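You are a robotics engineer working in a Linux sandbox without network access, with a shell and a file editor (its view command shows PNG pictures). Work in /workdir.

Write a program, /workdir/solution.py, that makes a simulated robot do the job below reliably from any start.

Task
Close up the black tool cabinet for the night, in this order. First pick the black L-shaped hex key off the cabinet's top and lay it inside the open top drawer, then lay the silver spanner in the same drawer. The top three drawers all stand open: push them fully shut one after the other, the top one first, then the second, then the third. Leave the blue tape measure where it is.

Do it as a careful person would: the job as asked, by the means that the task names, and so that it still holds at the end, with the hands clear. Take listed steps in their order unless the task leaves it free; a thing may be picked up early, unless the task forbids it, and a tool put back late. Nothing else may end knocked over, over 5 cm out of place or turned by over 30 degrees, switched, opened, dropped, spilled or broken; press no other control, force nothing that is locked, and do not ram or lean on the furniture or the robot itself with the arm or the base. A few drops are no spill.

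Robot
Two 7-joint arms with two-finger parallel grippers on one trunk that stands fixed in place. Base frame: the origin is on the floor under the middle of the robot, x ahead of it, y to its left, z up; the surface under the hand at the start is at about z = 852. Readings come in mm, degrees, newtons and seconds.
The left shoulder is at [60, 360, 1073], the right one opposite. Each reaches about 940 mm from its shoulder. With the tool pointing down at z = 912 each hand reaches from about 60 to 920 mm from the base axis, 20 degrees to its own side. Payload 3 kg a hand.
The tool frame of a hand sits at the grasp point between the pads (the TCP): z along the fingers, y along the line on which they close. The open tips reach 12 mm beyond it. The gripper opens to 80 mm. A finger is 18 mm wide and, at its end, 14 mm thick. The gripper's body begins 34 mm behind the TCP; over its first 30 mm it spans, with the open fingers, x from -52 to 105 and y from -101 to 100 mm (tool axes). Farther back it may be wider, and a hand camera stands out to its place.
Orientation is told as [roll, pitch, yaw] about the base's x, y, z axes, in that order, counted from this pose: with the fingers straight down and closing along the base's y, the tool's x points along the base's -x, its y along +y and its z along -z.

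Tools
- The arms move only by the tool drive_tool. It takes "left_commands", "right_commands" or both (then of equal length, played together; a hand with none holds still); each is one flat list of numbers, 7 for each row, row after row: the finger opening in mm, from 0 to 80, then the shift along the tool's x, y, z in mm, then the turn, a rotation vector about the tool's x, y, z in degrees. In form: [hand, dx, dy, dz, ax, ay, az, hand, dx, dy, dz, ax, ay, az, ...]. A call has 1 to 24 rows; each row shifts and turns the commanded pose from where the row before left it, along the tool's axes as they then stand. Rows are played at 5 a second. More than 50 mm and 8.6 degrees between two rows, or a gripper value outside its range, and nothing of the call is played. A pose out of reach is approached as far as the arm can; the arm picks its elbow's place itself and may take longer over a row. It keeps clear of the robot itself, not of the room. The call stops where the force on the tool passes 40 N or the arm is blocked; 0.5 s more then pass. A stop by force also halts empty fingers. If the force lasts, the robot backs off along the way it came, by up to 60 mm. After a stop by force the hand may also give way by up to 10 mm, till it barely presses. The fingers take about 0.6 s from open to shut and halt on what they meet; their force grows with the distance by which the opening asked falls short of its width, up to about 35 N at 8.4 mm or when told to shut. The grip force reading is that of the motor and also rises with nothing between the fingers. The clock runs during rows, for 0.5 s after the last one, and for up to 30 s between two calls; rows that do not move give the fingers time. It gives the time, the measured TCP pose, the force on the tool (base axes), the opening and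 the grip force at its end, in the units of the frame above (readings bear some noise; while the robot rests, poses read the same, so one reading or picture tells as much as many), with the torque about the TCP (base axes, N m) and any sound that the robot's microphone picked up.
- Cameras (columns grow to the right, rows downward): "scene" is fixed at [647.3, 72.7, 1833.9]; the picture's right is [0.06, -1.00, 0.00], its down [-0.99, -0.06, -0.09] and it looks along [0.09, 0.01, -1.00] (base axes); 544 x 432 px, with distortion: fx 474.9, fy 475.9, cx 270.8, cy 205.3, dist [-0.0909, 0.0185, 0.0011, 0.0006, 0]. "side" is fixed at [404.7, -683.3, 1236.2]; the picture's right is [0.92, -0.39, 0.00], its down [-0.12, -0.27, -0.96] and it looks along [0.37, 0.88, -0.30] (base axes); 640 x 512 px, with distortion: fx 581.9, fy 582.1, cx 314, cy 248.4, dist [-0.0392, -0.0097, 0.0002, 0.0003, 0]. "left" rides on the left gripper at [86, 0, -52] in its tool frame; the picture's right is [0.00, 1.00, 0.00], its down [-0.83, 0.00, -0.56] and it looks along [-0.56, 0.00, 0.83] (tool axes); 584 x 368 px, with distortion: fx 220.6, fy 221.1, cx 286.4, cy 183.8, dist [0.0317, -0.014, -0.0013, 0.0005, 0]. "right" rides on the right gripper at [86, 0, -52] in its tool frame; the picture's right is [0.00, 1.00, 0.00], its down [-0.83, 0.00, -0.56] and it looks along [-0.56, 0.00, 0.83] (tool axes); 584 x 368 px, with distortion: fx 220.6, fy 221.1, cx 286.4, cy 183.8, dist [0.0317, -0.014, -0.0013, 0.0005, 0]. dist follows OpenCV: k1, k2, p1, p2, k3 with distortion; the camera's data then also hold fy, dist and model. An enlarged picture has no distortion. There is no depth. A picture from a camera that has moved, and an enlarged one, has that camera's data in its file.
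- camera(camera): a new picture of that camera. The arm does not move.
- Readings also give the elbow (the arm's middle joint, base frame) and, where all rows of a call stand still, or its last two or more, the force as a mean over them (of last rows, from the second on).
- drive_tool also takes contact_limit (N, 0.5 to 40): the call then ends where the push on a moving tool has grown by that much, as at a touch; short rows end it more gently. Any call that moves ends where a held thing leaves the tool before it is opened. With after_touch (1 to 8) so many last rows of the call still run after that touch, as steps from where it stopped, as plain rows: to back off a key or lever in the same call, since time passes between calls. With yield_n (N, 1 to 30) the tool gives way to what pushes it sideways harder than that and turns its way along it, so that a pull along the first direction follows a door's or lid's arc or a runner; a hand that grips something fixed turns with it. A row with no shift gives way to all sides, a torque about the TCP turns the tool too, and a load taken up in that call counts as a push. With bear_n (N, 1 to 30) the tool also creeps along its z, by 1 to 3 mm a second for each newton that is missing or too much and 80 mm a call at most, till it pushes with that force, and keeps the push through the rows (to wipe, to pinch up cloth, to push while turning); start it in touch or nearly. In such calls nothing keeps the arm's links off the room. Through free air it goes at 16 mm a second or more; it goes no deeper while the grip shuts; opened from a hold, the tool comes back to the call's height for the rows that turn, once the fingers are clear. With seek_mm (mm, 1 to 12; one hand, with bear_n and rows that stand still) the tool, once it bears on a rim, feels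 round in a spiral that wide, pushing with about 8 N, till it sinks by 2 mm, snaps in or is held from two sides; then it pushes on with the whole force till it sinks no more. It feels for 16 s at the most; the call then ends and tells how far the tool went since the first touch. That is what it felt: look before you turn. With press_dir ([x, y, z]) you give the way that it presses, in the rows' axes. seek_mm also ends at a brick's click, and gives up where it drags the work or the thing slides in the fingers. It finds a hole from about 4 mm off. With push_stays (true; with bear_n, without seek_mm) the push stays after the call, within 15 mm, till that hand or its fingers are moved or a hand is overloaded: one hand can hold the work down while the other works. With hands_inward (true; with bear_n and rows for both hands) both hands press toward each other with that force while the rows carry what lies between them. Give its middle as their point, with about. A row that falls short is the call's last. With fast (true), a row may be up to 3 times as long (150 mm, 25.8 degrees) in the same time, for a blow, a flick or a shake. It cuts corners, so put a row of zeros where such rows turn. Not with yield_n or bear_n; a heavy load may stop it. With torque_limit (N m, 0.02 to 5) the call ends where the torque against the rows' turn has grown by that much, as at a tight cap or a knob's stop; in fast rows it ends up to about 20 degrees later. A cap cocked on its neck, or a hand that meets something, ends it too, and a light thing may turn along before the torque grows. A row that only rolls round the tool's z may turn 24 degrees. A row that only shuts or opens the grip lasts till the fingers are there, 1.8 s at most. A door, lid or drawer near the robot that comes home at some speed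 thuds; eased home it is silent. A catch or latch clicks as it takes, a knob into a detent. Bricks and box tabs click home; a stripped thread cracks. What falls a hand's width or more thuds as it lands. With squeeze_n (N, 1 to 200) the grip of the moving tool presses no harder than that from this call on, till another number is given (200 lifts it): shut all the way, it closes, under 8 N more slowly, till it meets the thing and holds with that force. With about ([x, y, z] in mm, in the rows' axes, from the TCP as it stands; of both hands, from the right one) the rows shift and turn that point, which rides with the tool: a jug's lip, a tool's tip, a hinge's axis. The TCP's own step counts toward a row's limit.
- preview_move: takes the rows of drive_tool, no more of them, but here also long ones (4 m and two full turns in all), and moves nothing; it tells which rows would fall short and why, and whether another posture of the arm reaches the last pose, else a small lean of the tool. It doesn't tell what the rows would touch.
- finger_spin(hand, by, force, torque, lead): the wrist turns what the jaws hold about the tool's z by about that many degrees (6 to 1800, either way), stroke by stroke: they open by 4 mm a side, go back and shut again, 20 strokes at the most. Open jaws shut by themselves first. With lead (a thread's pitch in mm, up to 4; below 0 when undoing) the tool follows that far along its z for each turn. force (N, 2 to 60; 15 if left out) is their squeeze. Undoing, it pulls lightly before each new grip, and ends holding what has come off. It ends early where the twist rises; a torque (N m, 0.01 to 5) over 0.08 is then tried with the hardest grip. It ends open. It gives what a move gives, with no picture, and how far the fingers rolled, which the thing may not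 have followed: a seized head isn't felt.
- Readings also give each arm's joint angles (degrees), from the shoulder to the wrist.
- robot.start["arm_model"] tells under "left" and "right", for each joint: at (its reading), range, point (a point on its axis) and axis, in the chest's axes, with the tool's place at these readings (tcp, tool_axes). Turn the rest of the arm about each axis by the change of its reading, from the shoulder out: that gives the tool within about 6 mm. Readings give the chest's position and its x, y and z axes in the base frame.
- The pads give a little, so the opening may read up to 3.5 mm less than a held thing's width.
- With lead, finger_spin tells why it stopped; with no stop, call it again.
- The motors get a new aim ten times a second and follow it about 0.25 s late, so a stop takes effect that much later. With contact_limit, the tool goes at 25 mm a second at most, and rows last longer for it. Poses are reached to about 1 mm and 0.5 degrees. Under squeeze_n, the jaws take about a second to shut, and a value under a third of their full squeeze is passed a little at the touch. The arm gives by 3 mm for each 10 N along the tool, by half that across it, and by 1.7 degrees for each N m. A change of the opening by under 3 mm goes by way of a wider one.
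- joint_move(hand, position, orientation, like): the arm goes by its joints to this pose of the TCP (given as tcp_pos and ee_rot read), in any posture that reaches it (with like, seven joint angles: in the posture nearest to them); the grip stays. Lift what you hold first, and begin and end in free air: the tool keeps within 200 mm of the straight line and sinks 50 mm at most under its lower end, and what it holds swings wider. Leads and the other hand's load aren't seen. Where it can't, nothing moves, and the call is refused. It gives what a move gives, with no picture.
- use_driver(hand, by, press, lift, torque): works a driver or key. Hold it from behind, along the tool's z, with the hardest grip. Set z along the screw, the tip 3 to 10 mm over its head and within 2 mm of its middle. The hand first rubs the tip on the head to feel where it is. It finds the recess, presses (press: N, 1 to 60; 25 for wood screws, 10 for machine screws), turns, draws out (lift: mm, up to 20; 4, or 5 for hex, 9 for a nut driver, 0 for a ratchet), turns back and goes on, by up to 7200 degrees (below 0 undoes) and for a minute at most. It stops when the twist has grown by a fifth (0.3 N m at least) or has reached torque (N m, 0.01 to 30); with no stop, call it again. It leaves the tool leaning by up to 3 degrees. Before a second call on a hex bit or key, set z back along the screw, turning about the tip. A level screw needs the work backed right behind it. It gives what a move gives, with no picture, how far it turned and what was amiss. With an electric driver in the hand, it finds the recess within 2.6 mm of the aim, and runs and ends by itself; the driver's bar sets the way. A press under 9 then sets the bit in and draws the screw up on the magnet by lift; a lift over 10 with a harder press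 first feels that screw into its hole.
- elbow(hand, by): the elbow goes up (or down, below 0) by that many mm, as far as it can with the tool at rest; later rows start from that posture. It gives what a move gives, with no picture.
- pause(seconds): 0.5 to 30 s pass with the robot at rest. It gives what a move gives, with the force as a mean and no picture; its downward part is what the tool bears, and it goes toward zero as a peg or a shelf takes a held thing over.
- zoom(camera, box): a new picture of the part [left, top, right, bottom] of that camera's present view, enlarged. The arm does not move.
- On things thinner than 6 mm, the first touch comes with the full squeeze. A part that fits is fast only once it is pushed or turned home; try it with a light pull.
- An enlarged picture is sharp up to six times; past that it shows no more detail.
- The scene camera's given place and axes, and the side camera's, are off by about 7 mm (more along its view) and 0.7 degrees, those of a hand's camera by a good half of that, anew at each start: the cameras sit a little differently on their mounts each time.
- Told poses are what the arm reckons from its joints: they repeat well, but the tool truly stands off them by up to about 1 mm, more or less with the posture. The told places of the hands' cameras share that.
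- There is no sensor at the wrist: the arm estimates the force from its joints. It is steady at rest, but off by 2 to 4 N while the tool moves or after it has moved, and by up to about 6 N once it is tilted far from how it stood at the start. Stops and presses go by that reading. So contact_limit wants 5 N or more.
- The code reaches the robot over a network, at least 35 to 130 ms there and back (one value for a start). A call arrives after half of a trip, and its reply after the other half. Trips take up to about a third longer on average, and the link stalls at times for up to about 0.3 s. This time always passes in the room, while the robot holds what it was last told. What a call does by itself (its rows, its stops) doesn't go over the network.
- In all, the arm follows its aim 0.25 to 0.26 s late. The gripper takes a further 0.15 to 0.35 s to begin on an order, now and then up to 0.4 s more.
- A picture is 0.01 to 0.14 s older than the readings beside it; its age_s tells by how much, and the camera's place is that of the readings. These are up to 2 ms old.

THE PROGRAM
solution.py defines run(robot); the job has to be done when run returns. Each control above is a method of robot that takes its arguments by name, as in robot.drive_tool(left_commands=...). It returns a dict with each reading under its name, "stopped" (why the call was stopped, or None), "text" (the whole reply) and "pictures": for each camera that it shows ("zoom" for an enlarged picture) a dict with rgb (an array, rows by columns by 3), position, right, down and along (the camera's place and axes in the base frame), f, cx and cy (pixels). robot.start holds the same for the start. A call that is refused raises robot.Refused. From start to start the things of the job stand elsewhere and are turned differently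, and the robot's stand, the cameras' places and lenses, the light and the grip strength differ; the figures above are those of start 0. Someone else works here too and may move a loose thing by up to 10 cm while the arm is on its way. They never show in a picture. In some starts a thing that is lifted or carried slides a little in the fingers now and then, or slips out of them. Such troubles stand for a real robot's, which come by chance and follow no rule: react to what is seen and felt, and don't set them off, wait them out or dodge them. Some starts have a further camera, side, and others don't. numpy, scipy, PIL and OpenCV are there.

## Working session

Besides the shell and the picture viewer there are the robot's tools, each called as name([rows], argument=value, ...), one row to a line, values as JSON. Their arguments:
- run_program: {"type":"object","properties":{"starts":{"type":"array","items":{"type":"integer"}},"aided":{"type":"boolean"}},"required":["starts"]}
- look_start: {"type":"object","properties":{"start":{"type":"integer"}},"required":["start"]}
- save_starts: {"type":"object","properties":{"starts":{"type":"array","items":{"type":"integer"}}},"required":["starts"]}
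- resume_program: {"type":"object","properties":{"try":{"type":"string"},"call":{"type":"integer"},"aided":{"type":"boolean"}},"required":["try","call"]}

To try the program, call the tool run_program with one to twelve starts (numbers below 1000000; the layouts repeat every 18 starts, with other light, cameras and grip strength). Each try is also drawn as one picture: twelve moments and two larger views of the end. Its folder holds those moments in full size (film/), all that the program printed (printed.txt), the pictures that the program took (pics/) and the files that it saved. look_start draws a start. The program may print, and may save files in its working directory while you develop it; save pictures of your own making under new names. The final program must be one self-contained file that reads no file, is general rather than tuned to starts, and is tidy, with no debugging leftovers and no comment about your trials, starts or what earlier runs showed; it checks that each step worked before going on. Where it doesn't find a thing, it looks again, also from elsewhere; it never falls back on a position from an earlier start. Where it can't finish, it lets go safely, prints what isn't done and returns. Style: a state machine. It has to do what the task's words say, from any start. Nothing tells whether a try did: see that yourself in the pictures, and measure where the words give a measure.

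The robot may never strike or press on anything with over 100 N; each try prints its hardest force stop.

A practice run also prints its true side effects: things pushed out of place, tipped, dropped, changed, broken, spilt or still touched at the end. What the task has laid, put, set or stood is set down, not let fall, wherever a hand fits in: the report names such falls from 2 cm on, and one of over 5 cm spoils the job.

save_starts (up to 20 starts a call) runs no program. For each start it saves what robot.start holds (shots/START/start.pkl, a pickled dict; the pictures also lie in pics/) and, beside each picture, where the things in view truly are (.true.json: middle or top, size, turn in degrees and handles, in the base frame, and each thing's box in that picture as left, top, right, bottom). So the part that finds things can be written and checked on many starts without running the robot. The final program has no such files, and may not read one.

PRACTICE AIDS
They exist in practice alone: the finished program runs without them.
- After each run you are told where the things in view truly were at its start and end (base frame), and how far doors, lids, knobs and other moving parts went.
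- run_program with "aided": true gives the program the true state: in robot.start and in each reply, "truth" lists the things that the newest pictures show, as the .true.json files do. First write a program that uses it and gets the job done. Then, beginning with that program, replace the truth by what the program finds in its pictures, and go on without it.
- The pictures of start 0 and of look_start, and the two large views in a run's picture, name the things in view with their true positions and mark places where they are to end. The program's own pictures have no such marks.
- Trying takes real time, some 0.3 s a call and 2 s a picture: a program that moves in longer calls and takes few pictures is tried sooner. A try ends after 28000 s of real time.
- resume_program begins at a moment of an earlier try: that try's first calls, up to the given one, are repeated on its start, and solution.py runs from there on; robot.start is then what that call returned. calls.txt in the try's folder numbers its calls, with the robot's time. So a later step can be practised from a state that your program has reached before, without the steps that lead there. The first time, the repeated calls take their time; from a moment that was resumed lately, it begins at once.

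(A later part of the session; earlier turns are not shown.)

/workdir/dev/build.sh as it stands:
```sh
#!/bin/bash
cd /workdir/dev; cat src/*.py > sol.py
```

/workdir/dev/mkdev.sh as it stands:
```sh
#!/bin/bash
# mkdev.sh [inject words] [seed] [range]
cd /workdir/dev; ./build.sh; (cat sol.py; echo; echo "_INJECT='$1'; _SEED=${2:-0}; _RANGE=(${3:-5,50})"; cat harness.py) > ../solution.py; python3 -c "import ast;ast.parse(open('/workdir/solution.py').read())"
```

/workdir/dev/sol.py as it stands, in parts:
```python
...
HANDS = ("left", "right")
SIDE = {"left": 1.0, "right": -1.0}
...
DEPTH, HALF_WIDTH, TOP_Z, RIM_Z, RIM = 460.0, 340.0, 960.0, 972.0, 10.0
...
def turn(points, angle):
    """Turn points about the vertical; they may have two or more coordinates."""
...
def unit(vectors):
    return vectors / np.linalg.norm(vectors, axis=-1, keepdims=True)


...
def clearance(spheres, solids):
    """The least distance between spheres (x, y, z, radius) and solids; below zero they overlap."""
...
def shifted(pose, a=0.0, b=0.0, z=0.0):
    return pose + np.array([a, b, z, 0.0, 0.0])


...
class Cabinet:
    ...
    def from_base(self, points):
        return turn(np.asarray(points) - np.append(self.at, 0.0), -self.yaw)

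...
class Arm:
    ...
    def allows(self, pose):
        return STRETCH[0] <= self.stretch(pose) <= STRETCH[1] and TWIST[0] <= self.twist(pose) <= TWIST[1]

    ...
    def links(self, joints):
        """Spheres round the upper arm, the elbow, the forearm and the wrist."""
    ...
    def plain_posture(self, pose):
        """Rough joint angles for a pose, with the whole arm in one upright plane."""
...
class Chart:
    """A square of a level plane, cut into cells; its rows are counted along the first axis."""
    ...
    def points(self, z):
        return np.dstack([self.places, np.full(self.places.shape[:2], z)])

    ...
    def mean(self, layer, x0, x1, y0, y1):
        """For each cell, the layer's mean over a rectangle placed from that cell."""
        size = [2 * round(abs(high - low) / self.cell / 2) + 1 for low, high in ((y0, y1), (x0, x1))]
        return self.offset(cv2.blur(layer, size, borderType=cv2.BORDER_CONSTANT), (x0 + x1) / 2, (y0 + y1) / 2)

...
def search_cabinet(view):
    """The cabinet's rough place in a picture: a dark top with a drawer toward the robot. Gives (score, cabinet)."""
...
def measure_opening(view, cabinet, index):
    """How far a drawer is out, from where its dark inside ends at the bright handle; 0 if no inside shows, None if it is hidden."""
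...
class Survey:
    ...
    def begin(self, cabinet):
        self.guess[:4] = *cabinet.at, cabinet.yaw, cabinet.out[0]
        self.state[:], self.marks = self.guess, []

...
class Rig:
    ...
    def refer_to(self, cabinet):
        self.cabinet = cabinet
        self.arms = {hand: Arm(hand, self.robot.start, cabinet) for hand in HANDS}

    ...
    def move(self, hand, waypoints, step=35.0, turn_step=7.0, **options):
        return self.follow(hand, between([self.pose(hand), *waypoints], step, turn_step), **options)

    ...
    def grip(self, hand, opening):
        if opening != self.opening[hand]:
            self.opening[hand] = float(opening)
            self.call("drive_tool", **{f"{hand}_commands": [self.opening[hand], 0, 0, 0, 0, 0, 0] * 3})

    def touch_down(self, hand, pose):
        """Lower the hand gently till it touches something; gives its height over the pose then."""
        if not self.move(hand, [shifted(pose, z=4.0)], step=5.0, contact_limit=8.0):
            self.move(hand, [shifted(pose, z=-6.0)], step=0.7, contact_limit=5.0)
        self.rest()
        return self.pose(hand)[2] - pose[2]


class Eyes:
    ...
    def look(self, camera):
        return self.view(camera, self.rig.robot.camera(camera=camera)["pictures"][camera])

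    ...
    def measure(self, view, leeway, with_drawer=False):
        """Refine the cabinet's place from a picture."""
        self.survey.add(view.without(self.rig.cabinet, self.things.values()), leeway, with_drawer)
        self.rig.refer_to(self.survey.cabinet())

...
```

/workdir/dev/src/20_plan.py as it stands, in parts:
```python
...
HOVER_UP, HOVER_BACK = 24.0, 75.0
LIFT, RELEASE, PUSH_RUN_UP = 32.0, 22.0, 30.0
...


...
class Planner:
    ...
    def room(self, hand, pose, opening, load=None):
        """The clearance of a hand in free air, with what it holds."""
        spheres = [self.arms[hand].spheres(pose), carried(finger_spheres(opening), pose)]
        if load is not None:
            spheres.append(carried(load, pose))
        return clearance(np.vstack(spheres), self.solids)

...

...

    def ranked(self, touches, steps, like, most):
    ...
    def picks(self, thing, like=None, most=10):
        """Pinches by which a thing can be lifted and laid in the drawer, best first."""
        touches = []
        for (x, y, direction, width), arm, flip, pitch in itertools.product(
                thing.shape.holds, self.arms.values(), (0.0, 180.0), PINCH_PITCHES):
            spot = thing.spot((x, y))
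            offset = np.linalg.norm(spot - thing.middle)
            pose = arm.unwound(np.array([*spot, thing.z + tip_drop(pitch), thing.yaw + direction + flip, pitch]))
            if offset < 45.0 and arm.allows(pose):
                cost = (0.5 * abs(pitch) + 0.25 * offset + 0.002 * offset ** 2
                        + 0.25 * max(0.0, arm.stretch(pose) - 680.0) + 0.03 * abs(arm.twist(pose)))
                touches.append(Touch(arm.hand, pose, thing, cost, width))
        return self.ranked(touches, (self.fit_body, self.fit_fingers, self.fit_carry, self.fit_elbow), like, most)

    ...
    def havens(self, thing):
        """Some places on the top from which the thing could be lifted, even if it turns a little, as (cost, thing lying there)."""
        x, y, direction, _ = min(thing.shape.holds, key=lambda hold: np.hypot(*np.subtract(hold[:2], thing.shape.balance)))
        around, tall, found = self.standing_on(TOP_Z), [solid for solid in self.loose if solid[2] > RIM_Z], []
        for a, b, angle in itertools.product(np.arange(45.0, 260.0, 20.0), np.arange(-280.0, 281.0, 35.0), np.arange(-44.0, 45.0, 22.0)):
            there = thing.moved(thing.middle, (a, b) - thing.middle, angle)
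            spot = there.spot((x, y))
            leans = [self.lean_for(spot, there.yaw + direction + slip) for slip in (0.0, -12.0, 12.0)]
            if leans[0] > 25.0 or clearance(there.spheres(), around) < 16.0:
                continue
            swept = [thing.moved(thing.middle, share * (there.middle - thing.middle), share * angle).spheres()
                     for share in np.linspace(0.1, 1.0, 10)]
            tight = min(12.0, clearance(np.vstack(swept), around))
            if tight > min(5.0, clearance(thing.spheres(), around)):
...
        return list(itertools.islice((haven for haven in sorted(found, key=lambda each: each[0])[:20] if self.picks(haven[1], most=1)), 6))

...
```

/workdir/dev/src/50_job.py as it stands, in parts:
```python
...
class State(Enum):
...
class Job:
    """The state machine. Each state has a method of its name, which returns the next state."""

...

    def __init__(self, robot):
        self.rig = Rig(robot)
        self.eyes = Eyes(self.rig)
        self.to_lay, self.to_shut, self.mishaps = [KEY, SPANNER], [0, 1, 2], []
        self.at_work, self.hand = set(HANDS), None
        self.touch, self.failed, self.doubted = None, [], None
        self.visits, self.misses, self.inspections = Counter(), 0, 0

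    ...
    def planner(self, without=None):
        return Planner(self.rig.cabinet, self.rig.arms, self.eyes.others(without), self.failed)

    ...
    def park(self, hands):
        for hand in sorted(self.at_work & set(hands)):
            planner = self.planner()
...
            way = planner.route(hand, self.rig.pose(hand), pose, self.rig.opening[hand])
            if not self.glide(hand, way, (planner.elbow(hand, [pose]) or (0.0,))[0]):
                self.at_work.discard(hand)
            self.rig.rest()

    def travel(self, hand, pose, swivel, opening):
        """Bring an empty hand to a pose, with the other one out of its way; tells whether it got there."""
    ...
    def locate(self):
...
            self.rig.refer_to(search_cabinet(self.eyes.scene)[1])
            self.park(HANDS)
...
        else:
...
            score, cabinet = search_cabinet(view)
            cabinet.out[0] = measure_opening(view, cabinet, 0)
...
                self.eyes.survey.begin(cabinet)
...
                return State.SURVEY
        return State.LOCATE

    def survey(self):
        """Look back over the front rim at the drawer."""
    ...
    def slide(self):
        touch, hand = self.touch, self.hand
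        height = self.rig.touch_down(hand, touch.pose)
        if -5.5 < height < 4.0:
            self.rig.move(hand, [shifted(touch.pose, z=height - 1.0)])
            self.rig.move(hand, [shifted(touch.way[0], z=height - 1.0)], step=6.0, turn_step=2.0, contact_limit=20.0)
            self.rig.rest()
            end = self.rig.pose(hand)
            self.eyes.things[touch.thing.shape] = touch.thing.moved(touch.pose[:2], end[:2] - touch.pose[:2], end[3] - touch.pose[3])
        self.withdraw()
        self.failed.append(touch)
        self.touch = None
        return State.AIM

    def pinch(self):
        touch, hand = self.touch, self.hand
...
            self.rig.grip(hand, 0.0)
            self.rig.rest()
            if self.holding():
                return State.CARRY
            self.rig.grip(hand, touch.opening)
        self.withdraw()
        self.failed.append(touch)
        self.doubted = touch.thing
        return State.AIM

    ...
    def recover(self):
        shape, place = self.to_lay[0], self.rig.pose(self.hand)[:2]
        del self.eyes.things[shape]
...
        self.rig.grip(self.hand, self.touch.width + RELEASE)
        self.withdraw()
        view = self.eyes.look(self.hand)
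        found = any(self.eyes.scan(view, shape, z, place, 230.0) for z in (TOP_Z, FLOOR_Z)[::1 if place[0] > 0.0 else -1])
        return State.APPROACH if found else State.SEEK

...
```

```bash
cd /workdir/dev; cat > ed.py <<'EOF'
def rep(f,a,b):
    p='/workdir/dev/src/'+f; s=open(p).read(); assert s.count(a)==1,(f,s.count(a),a); open(p,'w').write(s.replace(a,b))
EOF
python3 - <<'EOF'
from ed import rep
rep('20_plan.py','''LIFT, RELEASE, PUSH_RUN_UP = 32.0, 22.0, 30.0
''','''LIFT, RELEASE, PUSH_RUN_UP = 32.0, 22.0, 30.0
PINCH_PITCHES = (-20.0, -10.0, -5.0, 0.0, 5.0, 10.0, 20.0, 25.0, 30.0)    # at 15 the pads' edges ride up a round bar
''')
rep('20_plan.py','(0.0, 180.0), np.arange(-20.0, 31.0, 5.0)):','(0.0, 180.0), PINCH_PITCHES):')
rep('20_plan.py','''    def parking(self, hand):
        """A pose before the shoulder, as far to the side as the room allows."""
        arm = self.arms[hand]
        for angle in arm.ahead + arm.side * np.array([30.0, 15.0, 0.0]):
            pose = np.array([*(arm.shoulder + turn((340.0, 0.0, 130.0), angle)), angle, 0.0])
            if self.room(hand, pose, 80.0) > 80.0:
                break
        return pose
''','''    def parking(self, hand, eye):
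        """A roomy pose near the shoulder, off to its side, in which the arm hides little of the cabinet from an eye."""
        arm, found = self.arms[hand], []
        rays = unit(Chart((80.0, 0.0), 320.0, 40.0).points(TOP_Z).reshape(-1, 1, 3) - eye)
        for aside in (0.0, 15.0, 30.0, 55.0, 80.0):
            yaw = arm.ahead + arm.side * aside
            pose = np.array([*(arm.shoulder + turn((340.0, 0.0, 130.0), yaw)), yaw, 0.0])
            spheres = np.r_[arm.links(arm.plain_posture(pose)), arm.spheres(pose)]
            hidden = (np.linalg.norm(np.cross(rays, spheres[:, :3] - eye), axis=2) < spheres[:, 3] + 12.0).any(axis=1)
            tight = max(0.0, 80.0 - self.room(hand, pose, 80.0))
            found.append((2.0 * tight + 100.0 * hidden.mean() + 0.2 * abs(aside - 30.0), pose))
        return min(found, key=lambda each: each[0])[1]
''')
rep('20_plan.py','''                ball = [*spot, TOP_Z + 5.0, 0.0]
                found.append((0.6 * np.mean(leans) + 0.6 * max(0.0, 55.0 - clearance(ball, around)) + 0.15 * max(0.0, 130.0 - clearance(ball, tall))
                              + 0.03 * np.linalg.norm(there.middle - thing.middle) + 0.008 * angle ** 2 + (12.0 - tight), there))
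''','''                ball, drag = [*spot, TOP_Z + 5.0, 0.0], np.linalg.norm(there.middle - thing.middle)
                crowding = 0.6 * max(0.0, 55.0 - clearance(ball, around)) + 0.15 * max(0.0, 130.0 - clearance(ball, tall))
                turning = 0.008 * angle ** 2 + 0.15 * max(0.0, 4.0 * abs(angle) - drag)    # a thing turns only while it is drawn along
                found.append((0.6 * np.mean(leans) + crowding + turning + 0.03 * drag + (12.0 - tight), there))
''')
rep('50_job.py','pose = planner.parking(hand)','pose = planner.parking(hand, self.rig.cabinet.from_base(self.eyes.scene.position))')
rep('50_job.py','''    VISITS = {State.LOCATE: 3, State.SURVEY: 3, State.SEEK: 8, State.SHUT: 4}
''','''    LOOKOUTS = (("left", 0.0), ("left", 40.0), ("right", -40.0), ("right", 0.0))
    VISITS = {State.LOCATE: 1 + len(LOOKOUTS), State.SURVEY: 3, State.SEEK: 8, State.APPROACH: 30, State.AIM: 40, State.SHUT: 4}
''')
rep('50_job.py','''        """Look from above and, where that didn't serve, with one hand's camera and then with the other's."""
        camera = ("scene", *HANDS)[self.visits[State.LOCATE] - 1]
        if camera == "scene":
            self.rig.refer_to(search_cabinet(self.eyes.scene)[1])
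            self.park(HANDS)
        else:
            lookout = [*self.rig.cabinet.from_base((400.0, 180.0 * SIDE[camera], 1230.0)), -self.rig.cabinet.yaw, 0.0]
            self.travel(camera, np.array(lookout), 0.0, 80.0)
        view = self.eyes.look(camera)
        score, cabinet = search_cabinet(view)
        cabinet.out[0] = measure_opening(view, cabinet, 0)
        if score < 2.5 or not cabinet.out[0]:
            return State.LOCATE
        self.eyes.survey.begin(cabinet)
        self.eyes.measure(view, 20.0 if camera == "scene" else 30.0, with_drawer=True)
        return State.SURVEY
''','''        """Look from above and, where that didn't serve, round the room with the hands' cameras."""
        if self.visits[State.LOCATE] == 1:
            self.rig.refer_to(search_cabinet(self.eyes.scene)[1])
            self.park(HANDS)
            views = [self.eyes.look("scene"), self.eyes.scene]
        else:
            hand, yaw = self.LOOKOUTS[self.visits[State.LOCATE] - 2]
            place = self.rig.cabinet.from_base((400.0, 180.0 * SIDE[hand], 1230.0))
            self.travel(hand, np.array([*place, yaw - self.rig.cabinet.yaw, 0.0]), 0.0, 80.0)
            views = [self.eyes.look(hand)]
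        for view in views:
            score, cabinet = search_cabinet(view)
            cabinet.out[0] = measure_opening(view, cabinet, 0)
            if score > 2.5 and cabinet.out[0]:
                self.eyes.survey.begin(cabinet)
                self.eyes.measure(view, 20.0 if view.camera == "scene" else 30.0, with_drawer=True)
                return State.SURVEY
        return State.LOCATE
''')
rep('50_job.py','''            self.rig.move(hand, [shifted(touch.pose, z=height + 1.0)])
            self.rig.grip(hand, 0.0)
''','''            self.rig.grip(hand, 0.0)
''')
rep('50_job.py','''        height = self.rig.touch_down(hand, touch.pose)
        if height < 2.8:
''','''        if self.rig.touch_down(hand, touch.pose) < 2.8:
''')
rep('50_job.py','''        del self.eyes.things[shape]
''','''        del self.eyes.things[shape]
        if self.visits[State.RECOVER] > 1:
            self.failed.append(self.touch)
''')
EOF
cat tmove.py | head -40; cat tplan.py | head -30; ./build.sh; python3 -c "import sol"
```

```text
from tplan import *
import pickle
part=int(sys.argv[1]); N=int(sys.argv[2]); fails=[]
for s in range(part,18,2):
    d,T=load(s); cab,th0=truth_world(T); arms={h:Arm(h,d,cab) for h in HANDS}; rng=np.random.default_rng(s); line=''
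    if 'tape measure' not in th0:
        print('no tape',s)
    for k in range(N):
        n=('hex key','spanner')[k%2]; mv=n if k%4<2 or k%8>5 or 'tape measure' not in th0 else 'tape measure'; th=dict(th0)
        while True:
            t=th0[mv].moved(th0[mv].middle,turn((rng.uniform(50,100),0),rng.uniform(0,360)),rng.uniform(-20,20))
            P=Planner(cab,arms,[x for kk,x in th0.items() if kk!=mv])
            if 0<t.middle[0]<DEPTH and abs(t.middle[1])<HALF_WIDTH and clearance(t.spheres()*(1,1,0,1)+(0,0,965,0),P.standing_on(TOP_Z))>5: break
        th[mv]=t; others=[x for kk,x in th.items() if kk!=n and not (n=='spanner' and kk=='hex key')]; t=th[n]; failed=[]; seq=''
        for step in range(5):
            P=Planner(cab,arms,others,failed); g=P.picks(t,most=1)
            if g: seq+='P'; break
            g=P.slides(t)
            if not g: seq+='X'; break
            g=g[0]; seq+='s'; failed.append(g); e=g.way[0]; t=t.moved(g.pose[:2],e[:2]-g.pose[:2]+rng.normal(size=2)*2,e[3]-g.pose[3]+rng.normal()*8)
        line+=' '+seq
        if not seq.endswith('P'): fails.append((s,n,t,others)); print('   FAIL',s,n,mv,seq,t.middle.round(),round(wrap(t.yaw)),[(o.shape.name,o.middle.round().tolist()) for o in others],flush=True)
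    print(s,line,flush=True)
pickle.dump(fails,open(f'fails{part}.pkl','wb'))
from common import *
import time, sol
from sol import *
def truth_world(T):
    p=cabpose(T); yaw=np.degrees(p[2]); cab=Cabinet(p[:2]+turn((31.,0),yaw),yaw,[220.,100.,100.])
    th={}
    for n,sh,off in (('large hex key',KEY,(50,18)),('spanner',SPANNER,(0,0)),('tape measure',TAPE,(0,0))):
        if n in T:
            y=T[n]['yaw']-yaw; th[sh.name]=Thing(sh,cab.from_base(T[n]['centre'])[:2]-turn(off,y),y)
    return cab,th
def desc(g): return f"{'pick' if g.width else 'SLIDE'} {g.hand} pose {g.pose.round().tolist()} sw {g.swivel} open {g.opening} cost {g.cost:.0f} -> {g.way[-1].round().tolist()} n{len(g.way)}"
if __name__=='__main__':
  for s in map(int,sys.argv[1:]):
    d,T=load(s); cab,th=truth_world(T); arms={h:Arm(h,d,cab) for h in HANDS}
    for n in ('hex key','spanner'):
        t0=time.time()
        P=Planner(cab,arms,[t for k,t in th.items() if k!=n and not (n=='spanner' and k=='hex key')])
        g=P.picks(th[n]); t1=time.time()
        if not g: g=P.slides(th[n])
        print(s,n,f'{t1-t0:.1f}s {time.time()-t1:.1f}s',desc(g[0]) if g else None, arms[g[0].hand].posture(g[0].pose,g[0].swivel).round().astype(int).tolist() if g else '')
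    for k in range(3):
        t0=time.time(); p=Planner(cab,arms,[]).pushes(k,'right'); cab.out[k]=0
        if not p: print('NO PUSH',k); continue
        p=p[0]; q=None; qs=[]
        for x in p.stations: q=arms[p.hand].posture(x,p.swivel,q); qs.append(q.round().astype(int).tolist())
        print('    push',k,f'{time.time()-t0:.1f}s',p.hand,p.swivel,p.b,p.yaw,p.pitches,round(p.cost),qs[0],qs[-1])
```

```bash
cd /workdir/dev; ./mkdev.sh ""; (nohup python3 tmove.py 0 12 > mv0.txt 2>&1; nohup python3 tmove.py 1 12 > mv1.txt 2>&1) > /dev/null 2>&1 &
sleep 1; tail -3 /workdir/solution.py | cut -c1-100
```

```text
    finally:
        open('log.txt','w').write('\n'.join(_LOG)); builtins.print(' '.join(l.split()[1][:4] for l i
        pickle.dump(dict(start={a:b for a,b in robot.start.items() if a!='pictures'},pics=L.pics),op
```

run_program(starts=[23,25,21,30,32,33,36,41,43,44,39,48], aided=true)

```text
start 23: the program ran to its end; ended at 234 s after 148 calls; force stops 0; side effects: none; picture: runs/015_start23/film.png
truly, at the start (base frame, mm): large hex key middle [687.0, -612.0, 965.0], turned 178.0 degrees; top tool cabinet drawer inside top [482.0, -482.0, 852.0], turned -135.0 degrees; spanner middle [400.0, -608.0, 964.0], turned -129.0 degrees; top tool cabinet drawer middle [418.0, -418.0, 872.0], slid to 220.0 (shut 0.0, open 375.0); second tool cabinet drawer middle [503.0, -503.0, 779.0], slid to 100.0 (shut 0.0, open 375.0); third tool cabinet drawer middle [503.0, -503.0, 685.0], slid to 100.0 (shut 0.0, open 375.0); tape measure middle [596.0, -720.0, 993.0], turned 135.0 degrees
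truly, at the end (base frame, mm): large hex key middle [677.0, -481.0, 857.0], turned 147.0 degrees; spanner middle [626.0, -500.0, 856.0], turned -62.0 degrees; top tool cabinet drawer middle [574.0, -574.0, 872.0], slid to -0.0 (shut 0.0, open 375.0); second tool cabinet drawer middle [574.0, -574.0, 779.0], slid to -0.0 (shut 0.0, open 375.0); third tool cabinet drawer middle [574.0, -574.0, 685.0], slid to -0.0 (shut 0.0, open 375.0)
truly, parts that move: top tool cabinet drawer slides from 0 (shut) to 375 (open) mm: 220 at the start, -0 to 220 on the way, -0 at the end; second tool cabinet drawer slides from 0 (shut) to 375 (open) mm: 100 at the start, -0 to 100 on the way, -0 at the end; third tool cabinet drawer slides from 0 (shut) to 375 (open) mm: 100 at the start, -0 to 100 on the way, -0 at the end; fourth tool cabinet drawer slides from 0 (shut) to 375 (open) mm: 0 at the start, 0 to 0 on the way, 0 at the end; fifth tool cabinet drawer slides from 0 (shut) to 375 (open) mm: 0 at the start, 0 to 0 on the way, 0 at the end
The three drawers are shut. The hex key and the spanner are laid in the top one.
LOCA SURV SEEK APPR AIM PINC CARR LAY CONF APPR AIM PINC CARR LAY CONF SHUT SHUT SHUT INSP

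start 25: the program ran to its end; ended at 279 s after 172 calls; force stops 0; side effects: none; picture: runs/015_start25/film.png
truly, at the start (base frame, mm): large hex key middle [883.0, -315.0, 965.0], turned -140.0 degrees; top tool cabinet drawer inside top [623.0, -340.0, 852.0], turned -135.0 degrees; spanner middle [749.0, -409.0, 964.0], turned 130.0 degrees; top tool cabinet drawer middle [559.0, -277.0, 872.0], slid to 220.0 (shut 0.0, open 375.0); second tool cabinet drawer middle [644.0, -361.0, 779.0], slid to 100.0 (shut 0.0, open 375.0); third tool cabinet drawer middle [644.0, -361.0, 685.0], slid to 100.0 (shut 0.0, open 375.0)
truly, at the end (base frame, mm): large hex key middle [852.0, -322.0, 857.0], turned 153.0 degrees; spanner middle [740.0, -398.0, 856.0], turned 100.0 degrees; top tool cabinet drawer middle [715.0, -432.0, 872.0], slid to -0.0 (shut 0.0, open 375.0); second tool cabinet drawer middle [715.0, -432.0, 779.0], slid to -0.0 (shut 0.0, open 375.0); third tool cabinet drawer middle [715.0, -432.0, 685.0], slid to -0.0 (shut 0.0, open 375.0)
truly, parts that move: top tool cabinet drawer slides from 0 (shut) to 375 (open) mm: 220 at the start, -0 to 220 on the way, -0 at the end; second tool cabinet drawer slides from 0 (shut) to 375 (open) mm: 100 at the start, -0 to 100 on the way, -0 at the end; third tool cabinet drawer slides from 0 (shut) to 375 (open) mm: 100 at the start, -0 to 100 on the way, -0 at the end; fourth tool cabinet drawer slides from 0 (shut) to 375 (open) mm: 0 at the start, 0 to 0 on the way, 0 at the end; fifth tool cabinet drawer slides from 0 (shut) to 375 (open) mm: 0 at the start, 0 to 0 on the way, 0 at the end
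The three drawers are shut. The hex key and the spanner are laid in the top one.
LOCA SURV SEEK APPR AIM AIM APPR AIM SLID AIM APPR AIM PINC CARR LAY CONF APPR AIM PINC CARR LAY CONF SHUT SHUT SHUT INSP

start 21: the program ran to its end; ended at 342 s after 211 calls; force stops 0; side effects: none; picture: runs/015_start21/film.png
truly, at the start (base frame, mm): large hex key middle [918.0, 264.0, 965.0], turned 133.0 degrees; top tool cabinet drawer inside top [781.0, 0.0, 852.0], turned -90.0 degrees; spanner middle [857.0, -38.0, 964.0], turned 112.0 degrees; top tool cabinet drawer middle [691.0, 0.0, 872.0], slid to 220.0 (shut 0.0, open 375.0); second tool cabinet drawer middle [811.0, 0.0, 779.0], slid to 100.0 (shut 0.0, open 375.0); third tool cabinet drawer middle [811.0, 0.0, 685.0], slid to 100.0 (shut 0.0, open 375.0)
truly, at the end (base frame, mm): large hex key middle [929.0, 145.0, 857.0], turned 162.0 degrees; spanner middle [914.0, -160.0, 856.0], turned 42.0 degrees; top tool cabinet drawer middle [911.0, 0.0, 872.0], slid to 0.0 (shut 0.0, open 375.0); second tool cabinet drawer middle [911.0, 0.0, 779.0], slid to -0.0 (shut 0.0, open 375.0); third tool cabinet drawer middle [911.0, 0.0, 685.0], slid to -0.0 (shut 0.0, open 375.0)
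truly, parts that move: top tool cabinet drawer slides from 0 (shut) to 375 (open) mm: 220 at the start, -0 to 220 on the way, 0 at the end; second tool cabinet drawer slides from 0 (shut) to 375 (open) mm: 100 at the start, -0 to 100 on the way, -0 at the end; third tool cabinet drawer slides from 0 (shut) to 375 (open) mm: 100 at the start, -0 to 100 on the way, -0 at the end
The three drawers are shut. The hex key and the spanner are laid in the top one.
LOCA SURV SEEK APPR AIM SLID AIM APPR AIM PINC CARR LAY CONF APPR AIM SLID AIM APPR AIM SLID AIM APPR AIM SLID AIM APPR AIM PINC CARR LAY CONF SHUT SHUT SHUT INSP

start 30: the program ran to its end; ended at 245 s after 146 calls; force stops 0; side effects: none; picture: runs/015_start30/film.png
truly, at the start (base frame, mm): large hex key middle [801.0, 18.0, 965.0], turned 43.0 degrees; top tool cabinet drawer inside top [681.0, -100.0, 852.0], turned -90.0 degrees; spanner middle [824.0, -287.0, 964.0], turned 78.0 degrees; top tool cabinet drawer middle [591.0, -100.0, 872.0], slid to 220.0 (shut 0.0, open 375.0); second tool cabinet drawer middle [711.0, -100.0, 779.0], slid to 100.0 (shut 0.0, open 375.0); third tool cabinet drawer middle [711.0, -100.0, 685.0], slid to 100.0 (shut 0.0, open 375.0); lid middle [835.0, 730.0, 1186.0], turned -90.0 degrees; hand cleaner tub middle [835.0, 730.0, 1142.0], turned -90.0 degrees
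truly, at the end (base frame, mm): large hex key middle [830.0, 29.0, 857.0], turned 107.0 degrees; spanner middle [803.0, -259.0, 856.0], turned 43.0 degrees; top tool cabinet drawer middle [811.0, -100.0, 872.0], slid to -0.0 (shut 0.0, open 375.0); second tool cabinet drawer middle [811.0, -100.0, 779.0], slid to -0.0 (shut 0.0, open 375.0); third tool cabinet drawer middle [811.0, -100.0, 685.0], slid to -0.0 (shut 0.0, open 375.0)
truly, parts that move: top tool cabinet drawer slides from 0 (shut) to 375 (open) mm: 220 at the start, -0 to 220 on the way, -0 at the end; second tool cabinet drawer slides from 0 (shut) to 375 (open) mm: 100 at the start, -0 to 100 on the way, -0 at the end; third tool cabinet drawer slides from 0 (shut) to 375 (open) mm: 100 at the start, -0 to 100 on the way, -0 at the end; fourth tool cabinet drawer slides from 0 (shut) to 375 (open) mm: 0 at the start, 0 to 0 on the way, 0 at the end; fifth tool cabinet drawer slides from 0 (shut) to 375 (open) mm: 0 at the start, 0 to 0 on the way, 0 at the end
The three drawers are shut. The hex key and the spanner are laid in the top one.
LOCA SURV SEEK APPR AIM PINC CARR LAY CONF APPR AIM PINC CARR LAY CONF SHUT SHUT SHUT INSP

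start 32: the program ran to its end; ended at 224 s after 142 calls; force stops 0; side effects: none; picture: runs/015_start32/film.png
truly, at the start (base frame, mm): large hex key middle [845.0, 263.0, 965.0], turned 40.0 degrees; top tool cabinet drawer inside top [681.0, 0.0, 852.0], turned -90.0 degrees; spanner middle [889.0, -81.0, 964.0], turned 9.0 degrees; top tool cabinet drawer middle [591.0, 0.0, 872.0], slid to 220.0 (shut 0.0, open 375.0); second tool cabinet drawer middle [711.0, 0.0, 779.0], slid to 100.0 (shut 0.0, open 375.0); third tool cabinet drawer middle [711.0, 0.0, 685.0], slid to 100.0 (shut 0.0, open 375.0)
truly, at the end (base frame, mm): large hex key middle [849.0, 205.0, 857.0], turned 78.0 degrees; spanner middle [803.0, -41.0, 856.0], turned 1.0 degrees; top tool cabinet drawer middle [811.0, 0.0, 872.0], slid to -0.0 (shut 0.0, open 375.0); second tool cabinet drawer middle [811.0, 0.0, 779.0], slid to -0.0 (shut 0.0, open 375.0); third tool cabinet drawer middle [811.0, 0.0, 685.0], slid to -0.0 (shut 0.0, open 375.0)
truly, parts that move: top tool cabinet drawer slides from 0 (shut) to 375 (open) mm: 220 at the start, -0 to 220 on the way, -0 at the end; second tool cabinet drawer slides from 0 (shut) to 375 (open) mm: 100 at the start, -0 to 100 on the way, -0 at the end; third tool cabinet drawer slides from 0 (shut) to 375 (open) mm: 100 at the start, -0 to 100 on the way, -0 at the end; fourth tool cabinet drawer slides from 0 (shut) to 375 (open) mm: 0 at the start, 0 to 0 on the way, 0 at the end; fifth tool cabinet drawer slides from 0 (shut) to 375 (open) mm: 0 at the start, 0 to 0 on the way, 0 at the end
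The three drawers are shut. The hex key and the spanner are laid in the top one.
LOCA SURV SEEK APPR AIM PINC CARR LAY CONF APPR AIM PINC CARR LAY CONF SHUT SHUT SHUT INSP

start 33: the program ran to its end; ended at 255 s after 157 calls; force stops 0; side effects: none; picture: runs/015_start33/film.png
truly, at the start (base frame, mm): large hex key middle [792.0, 3.0, 965.0], turned 45.0 degrees; top tool cabinet drawer inside top [731.0, -150.0, 852.0], turned -90.0 degrees; spanner middle [807.0, -385.0, 964.0], turned -96.0 degrees; top tool cabinet drawer middle [641.0, -150.0, 872.0], slid to 220.0 (shut 0.0, open 375.0); second tool cabinet drawer middle [761.0, -150.0, 779.0], slid to 100.0 (shut 0.0, open 375.0); third tool cabinet drawer middle [761.0, -150.0, 685.0], slid to 100.0 (shut 0.0, open 375.0)
truly, at the end (base frame, mm): large hex key middle [876.0, -8.0, 857.0], turned 30.0 degrees; spanner middle [851.0, -354.0, 856.0], turned -137.0 degrees; top tool cabinet drawer middle [861.0, -150.0, 872.0], slid to -0.0 (shut 0.0, open 375.0); second tool cabinet drawer middle [861.0, -150.0, 779.0], slid to -0.0 (shut 0.0, open 375.0); third tool cabinet drawer middle [861.0, -150.0, 685.0], slid to -0.0 (shut 0.0, open 375.0)
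truly, parts that move: top tool cabinet drawer slides from 0 (shut) to 375 (open) mm: 220 at the start, -0 to 220 on the way, -0 at the end; second tool cabinet drawer slides from 0 (shut) to 375 (open) mm: 100 at the start, -0 to 100 on the way, -0 at the end; third tool cabinet drawer slides from 0 (shut) to 375 (open) mm: 100 at the start, -0 to 100 on the way, -0 at the end; fourth tool cabinet drawer slides from 0 (shut) to 375 (open) mm: 0 at the start, 0 to 0 on the way, 0 at the end; fifth tool cabinet drawer slides from 0 (shut) to 375 (open) mm: 0 at the start, 0 to 0 on the way, 0 at the end
The three drawers are shut. The hex key and the spanner are laid in the top one.
LOCA SURV SEEK APPR AIM PINC CARR LAY CONF APPR AIM PINC CARR RECO APPR AIM PINC CARR LAY CONF SHUT SHUT SHUT INSP

start 36: the program ran to its end; ended at 248 s after 145 calls; force stops 0; side effects: none; picture: runs/015_start36/film.png
truly, at the start (base frame, mm): large hex key middle [691.0, 276.0, 965.0], turned -129.0 degrees; top tool cabinet drawer inside top [764.0, 57.0, 852.0], turned -45.0 degrees; spanner middle [897.0, 154.0, 964.0], turned 86.0 degrees; top tool cabinet drawer middle [701.0, -6.0, 872.0], slid to 220.0 (shut 0.0, open 375.0); second tool cabinet drawer middle [786.0, 79.0, 779.0], slid to 100.0 (shut 0.0, open 375.0); third tool cabinet drawer middle [786.0, 79.0, 685.0], slid to 100.0 (shut 0.0, open 375.0); tape measure middle [803.0, 371.0, 993.0], turned -135.0 degrees
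truly, at the end (base frame, mm): large hex key middle [763.0, 253.0, 857.0], turned -123.0 degrees; spanner middle [816.0, 175.0, 856.0], turned 70.0 degrees; top tool cabinet drawer middle [856.0, 149.0, 872.0], slid to -0.0 (shut 0.0, open 375.0); second tool cabinet drawer middle [856.0, 149.0, 779.0], slid to -0.0 (shut 0.0, open 375.0); third tool cabinet drawer middle [856.0, 149.0, 685.0], slid to -0.0 (shut 0.0, open 375.0); lid middle [286.0, 753.0, 1186.0], turned -45.0 degrees; hand cleaner tub middle [286.0, 753.0, 1142.0], turned -45.0 degrees
truly, parts that move: top tool cabinet drawer slides from 0 (shut) to 375 (open) mm: 220 at the start, -0 to 220 on the way, -0 at the end; second tool cabinet drawer slides from 0 (shut) to 375 (open) mm: 100 at the start, -0 to 100 on the way, -0 at the end; third tool cabinet drawer slides from 0 (shut) to 375 (open) mm: 100 at the start, -0 to 100 on the way, -0 at the end; fourth tool cabinet drawer slides from 0 (shut) to 375 (open) mm: 0 at the start, 0 to 0 on the way, 0 at the end; fifth tool cabinet drawer slides from 0 (shut) to 375 (open) mm: 0 at the start, 0 to 0 on the way, 0 at the end
The three drawers are shut. The hex key and the spanner are laid in the top one.
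LOCA SURV SEEK APPR AIM PINC CARR LAY CONF APPR AIM SLID AIM APPR AIM PINC CARR LAY CONF SHUT SHUT SHUT INSP

start 41: the program ran to its end; ended at 245 s after 156 calls; force stops 0; side effects: none; picture: runs/015_start41/film.png
truly, at the start (base frame, mm): large hex key middle [687.0, -612.0, 965.0], turned 178.0 degrees; top tool cabinet drawer inside top [482.0, -482.0, 852.0], turned -135.0 degrees; spanner middle [400.0, -608.0, 964.0], turned -129.0 degrees; top tool cabinet drawer middle [418.0, -418.0, 872.0], slid to 220.0 (shut 0.0, open 375.0); second tool cabinet drawer middle [503.0, -503.0, 779.0], slid to 100.0 (shut 0.0, open 375.0); third tool cabinet drawer middle [503.0, -503.0, 685.0], slid to 100.0 (shut 0.0, open 375.0); tape measure middle [596.0, -720.0, 993.0], turned 135.0 degrees
truly, at the end (base frame, mm): large hex key middle [679.0, -481.0, 857.0], turned 147.0 degrees; spanner middle [571.0, -554.0, 856.0], turned 166.0 degrees; top tool cabinet drawer middle [574.0, -574.0, 872.0], slid to -0.0 (shut 0.0, open 375.0); second tool cabinet drawer middle [574.0, -574.0, 779.0], slid to -0.0 (shut 0.0, open 375.0); third tool cabinet drawer middle [574.0, -574.0, 685.0], slid to -0.0 (shut 0.0, open 375.0); tape measure middle [596.0, -720.0, 993.0], turned 135.0 degrees
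truly, parts that move: top tool cabinet drawer slides from 0 (shut) to 375 (open) mm: 220 at the start, -0 to 220 on the way, -0 at the end; second tool cabinet drawer slides from 0 (shut) to 375 (open) mm: 100 at the start, -0 to 100 on the way, -0 at the end; third tool cabinet drawer slides from 0 (shut) to 375 (open) mm: 100 at the start, -0 to 100 on the way, -0 at the end; fourth tool cabinet drawer slides from 0 (shut) to 375 (open) mm: 0 at the start, 0 to 0 on the way, 0 at the end; fifth tool cabinet drawer slides from 0 (shut) to 375 (open) mm: 0 at the start, 0 to 0 on the way, 0 at the end
The three drawers are shut. The hex key and the spanner are laid in the top one.
LOCA SURV SEEK APPR AIM PINC CARR RECO APPR AIM PINC CARR LAY CONF APPR AIM PINC CARR LAY CONF SHUT SHUT SHUT INSP

start 43: the program ran to its end; ended at 220 s after 139 calls; force stops 0; side effects: none; picture: runs/015_start43/film.png
truly, at the start (base frame, mm): large hex key middle [883.0, -315.0, 965.0], turned -140.0 degrees; top tool cabinet drawer inside top [623.0, -340.0, 852.0], turned -135.0 degrees; spanner middle [749.0, -409.0, 964.0], turned 130.0 degrees; top tool cabinet drawer middle [559.0, -277.0, 872.0], slid to 220.0 (shut 0.0, open 375.0); second tool cabinet drawer middle [644.0, -361.0, 779.0], slid to 100.0 (shut 0.0, open 375.0); third tool cabinet drawer middle [644.0, -361.0, 685.0], slid to 100.0 (shut 0.0, open 375.0)
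truly, at the end (base frame, mm): large hex key middle [810.0, -280.0, 857.0], turned -63.0 degrees; top tool cabinet drawer inside top [779.0, -496.0, 852.0], turned -135.0 degrees; spanner middle [741.0, -399.0, 856.0], turned 99.0 degrees; top tool cabinet drawer middle [715.0, -432.0, 872.0], slid to -0.0 (shut 0.0, open 375.0); second tool cabinet drawer middle [715.0, -432.0, 779.0], slid to -0.0 (shut 0.0, open 375.0); third tool cabinet drawer middle [715.0, -432.0, 685.0], slid to -0.0 (shut 0.0, open 375.0)
truly, parts that move: top tool cabinet drawer slides from 0 (shut) to 375 (open) mm: 220 at the start, -0 to 220 on the way, -0 at the end; second tool cabinet drawer slides from 0 (shut) to 375 (open) mm: 100 at the start, -0 to 100 on the way, -0 at the end; third tool cabinet drawer slides from 0 (shut) to 375 (open) mm: 100 at the start, -0 to 100 on the way, -0 at the end; fourth tool cabinet drawer slides from 0 (shut) to 375 (open) mm: 0 at the start, 0 to 0 on the way, 0 at the end; fifth tool cabinet drawer slides from 0 (shut) to 375 (open) mm: 0 at the start, 0 to 0 on the way, 0 at the end
The three drawers are shut. The hex key and the spanner are laid in the top one.
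LOCA SURV SEEK APPR AIM PINC CARR LAY CONF APPR AIM PINC CARR LAY CONF SHUT SHUT SHUT INSP

start 44: the program ran to its end; ended at 243 s after 144 calls; force stops 0; side effects: none; picture: runs/015_start44/film.png
truly, at the start (base frame, mm): large hex key middle [647.0, 460.0, 965.0], turned 19.0 degrees; top tool cabinet drawer inside top [694.0, 269.0, 852.0], turned -45.0 degrees; spanner middle [895.0, 247.0, 964.0], turned -73.0 degrees; top tool cabinet drawer middle [630.0, 206.0, 872.0], slid to 220.0 (shut 0.0, open 375.0); second tool cabinet drawer middle [715.0, 291.0, 779.0], slid to 100.0 (shut 0.0, open 375.0); third tool cabinet drawer middle [715.0, 291.0, 685.0], slid to 100.0 (shut 0.0, open 375.0)
truly, at the end (base frame, mm): large hex key middle [735.0, 445.0, 857.0], turned 27.0 degrees; spanner middle [832.0, 295.0, 856.0], turned -92.0 degrees; top tool cabinet drawer middle [786.0, 361.0, 872.0], slid to -0.0 (shut 0.0, open 375.0); second tool cabinet drawer middle [786.0, 361.0, 779.0], slid to -0.0 (shut 0.0, open 375.0); third tool cabinet drawer middle [786.0, 361.0, 685.0], slid to -0.0 (shut 0.0, open 375.0)
truly, parts that move: top tool cabinet drawer slides from 0 (shut) to 375 (open) mm: 220 at the start, -0 to 220 on the way, -0 at the end; second tool cabinet drawer slides from 0 (shut) to 375 (open) mm: 100 at the start, -0 to 100 on the way, -0 at the end; third tool cabinet drawer slides from 0 (shut) to 375 (open) mm: 100 at the start, -0 to 100 on the way, -0 at the end; fourth tool cabinet drawer slides from 0 (shut) to 375 (open) mm: 0 at the start, 0 to 0 on the way, 0 at the end; fifth tool cabinet drawer slides from 0 (shut) to 375 (open) mm: 0 at the start, 0 to 0 on the way, 0 at the end
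The three drawers are shut. The hex key and the spanner are laid in the top one.
LOCA SURV SEEK APPR AIM PINC CARR LAY CONF APPR AIM SLID AIM APPR AIM PINC CARR LAY CONF SHUT SHUT SHUT INSP

start 39: the program ran to its end; ended at 363 s after 220 calls; force stops 0; side effects: none; picture: runs/015_start39/film.png
truly, at the start (base frame, mm): large hex key middle [918.0, 265.0, 965.0], turned 133.0 degrees; top tool cabinet drawer inside top [781.0, 0.0, 852.0], turned -90.0 degrees; spanner middle [857.0, -38.0, 964.0], turned 112.0 degrees; top tool cabinet drawer middle [691.0, 0.0, 872.0], slid to 220.0 (shut 0.0, open 375.0); second tool cabinet drawer middle [811.0, 0.0, 779.0], slid to 100.0 (shut 0.0, open 375.0); third tool cabinet drawer middle [811.0, 0.0, 685.0], slid to 100.0 (shut 0.0, open 375.0)
truly, at the end (base frame, mm): large hex key middle [929.0, 144.0, 857.0], turned 162.0 degrees; spanner middle [885.0, -175.0, 856.0], turned 144.0 degrees; top tool cabinet drawer middle [911.0, 0.0, 872.0], slid to -0.0 (shut 0.0, open 375.0); second tool cabinet drawer middle [911.0, 0.0, 779.0], slid to -0.0 (shut 0.0, open 375.0); third tool cabinet drawer middle [911.0, 0.0, 685.0], slid to -0.0 (shut 0.0, open 375.0)
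truly, parts that move: top tool cabinet drawer slides from 0 (shut) to 375 (open) mm: 220 at the start, -0 to 220 on the way, -0 at the end; second tool cabinet drawer slides from 0 (shut) to 375 (open) mm: 100 at the start, -0 to 100 on the way, -0 at the end; third tool cabinet drawer slides from 0 (shut) to 375 (open) mm: 100 at the start, -0 to 100 on the way, -0 at the end; fourth tool cabinet drawer slides from 0 (shut) to 375 (open) mm: 0 at the start, 0 to 0 on the way, 0 at the end; fifth tool cabinet drawer slides from 0 (shut) to 375 (open) mm: 0 at the start, 0 to 0 on the way, 0 at the end
The three drawers are shut. The hex key and the spanner are laid in the top one.
LOCA SURV SEEK APPR AIM SLID AIM APPR AIM PINC CARR LAY CONF APPR AIM SLID AIM APPR AIM SLID AIM APPR AIM SLID AIM APPR AIM PINC CARR LAY CONF SHUT SHUT SHUT INSP

start 48: the program ran to its end; ended at 298 s after 186 calls; force stops 0; side effects: none; picture: runs/015_start48/film.png
truly, at the start (base frame, mm): large hex key middle [801.0, 18.0, 965.0], turned 43.0 degrees; top tool cabinet drawer inside top [681.0, -100.0, 852.0], turned -90.0 degrees; spanner middle [824.0, -287.0, 964.0], turned 78.0 degrees; top tool cabinet drawer middle [591.0, -100.0, 872.0], slid to 220.0 (shut 0.0, open 375.0); second tool cabinet drawer middle [711.0, -100.0, 779.0], slid to 100.0 (shut 0.0, open 375.0); third tool cabinet drawer middle [711.0, -100.0, 685.0], slid to 100.0 (shut 0.0, open 375.0); tape measure middle [930.0, -197.0, 993.0], turned 180.0 degrees
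truly, at the end (base frame, mm): large hex key middle [830.0, 30.0, 857.0], turned 108.0 degrees; spanner middle [802.0, -260.0, 856.0], turned 43.0 degrees; top tool cabinet drawer middle [811.0, -100.0, 872.0], slid to -0.0 (shut 0.0, open 375.0); second tool cabinet drawer middle [811.0, -100.0, 779.0], slid to -0.0 (shut 0.0, open 375.0); third tool cabinet drawer middle [811.0, -100.0, 685.0], slid to -0.0 (shut 0.0, open 375.0)
truly, parts that move: top tool cabinet drawer slides from 0 (shut) to 375 (open) mm: 220 at the start, -0 to 220 on the way, -0 at the end; second tool cabinet drawer slides from 0 (shut) to 375 (open) mm: 100 at the start, -0 to 100 on the way, -0 at the end; third tool cabinet drawer slides from 0 (shut) to 375 (open) mm: 100 at the start, -0 to 100 on the way, -0 at the end; fourth tool cabinet drawer slides from 0 (shut) to 375 (open) mm: 0 at the start, 0 to 0 on the way, 0 at the end; fifth tool cabinet drawer slides from 0 (shut) to 375 (open) mm: 0 at the start, 0 to 0 on the way, 0 at the end
The three drawers are shut. The hex key and the spanner are laid in the top one.
LOCA SURV SEEK APPR AIM AIM PINC CARR LAY CONF APPR AIM PINC CARR RECO APPR AIM PINC CARR LAY CONF SHUT SHUT SHUT INSP
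```

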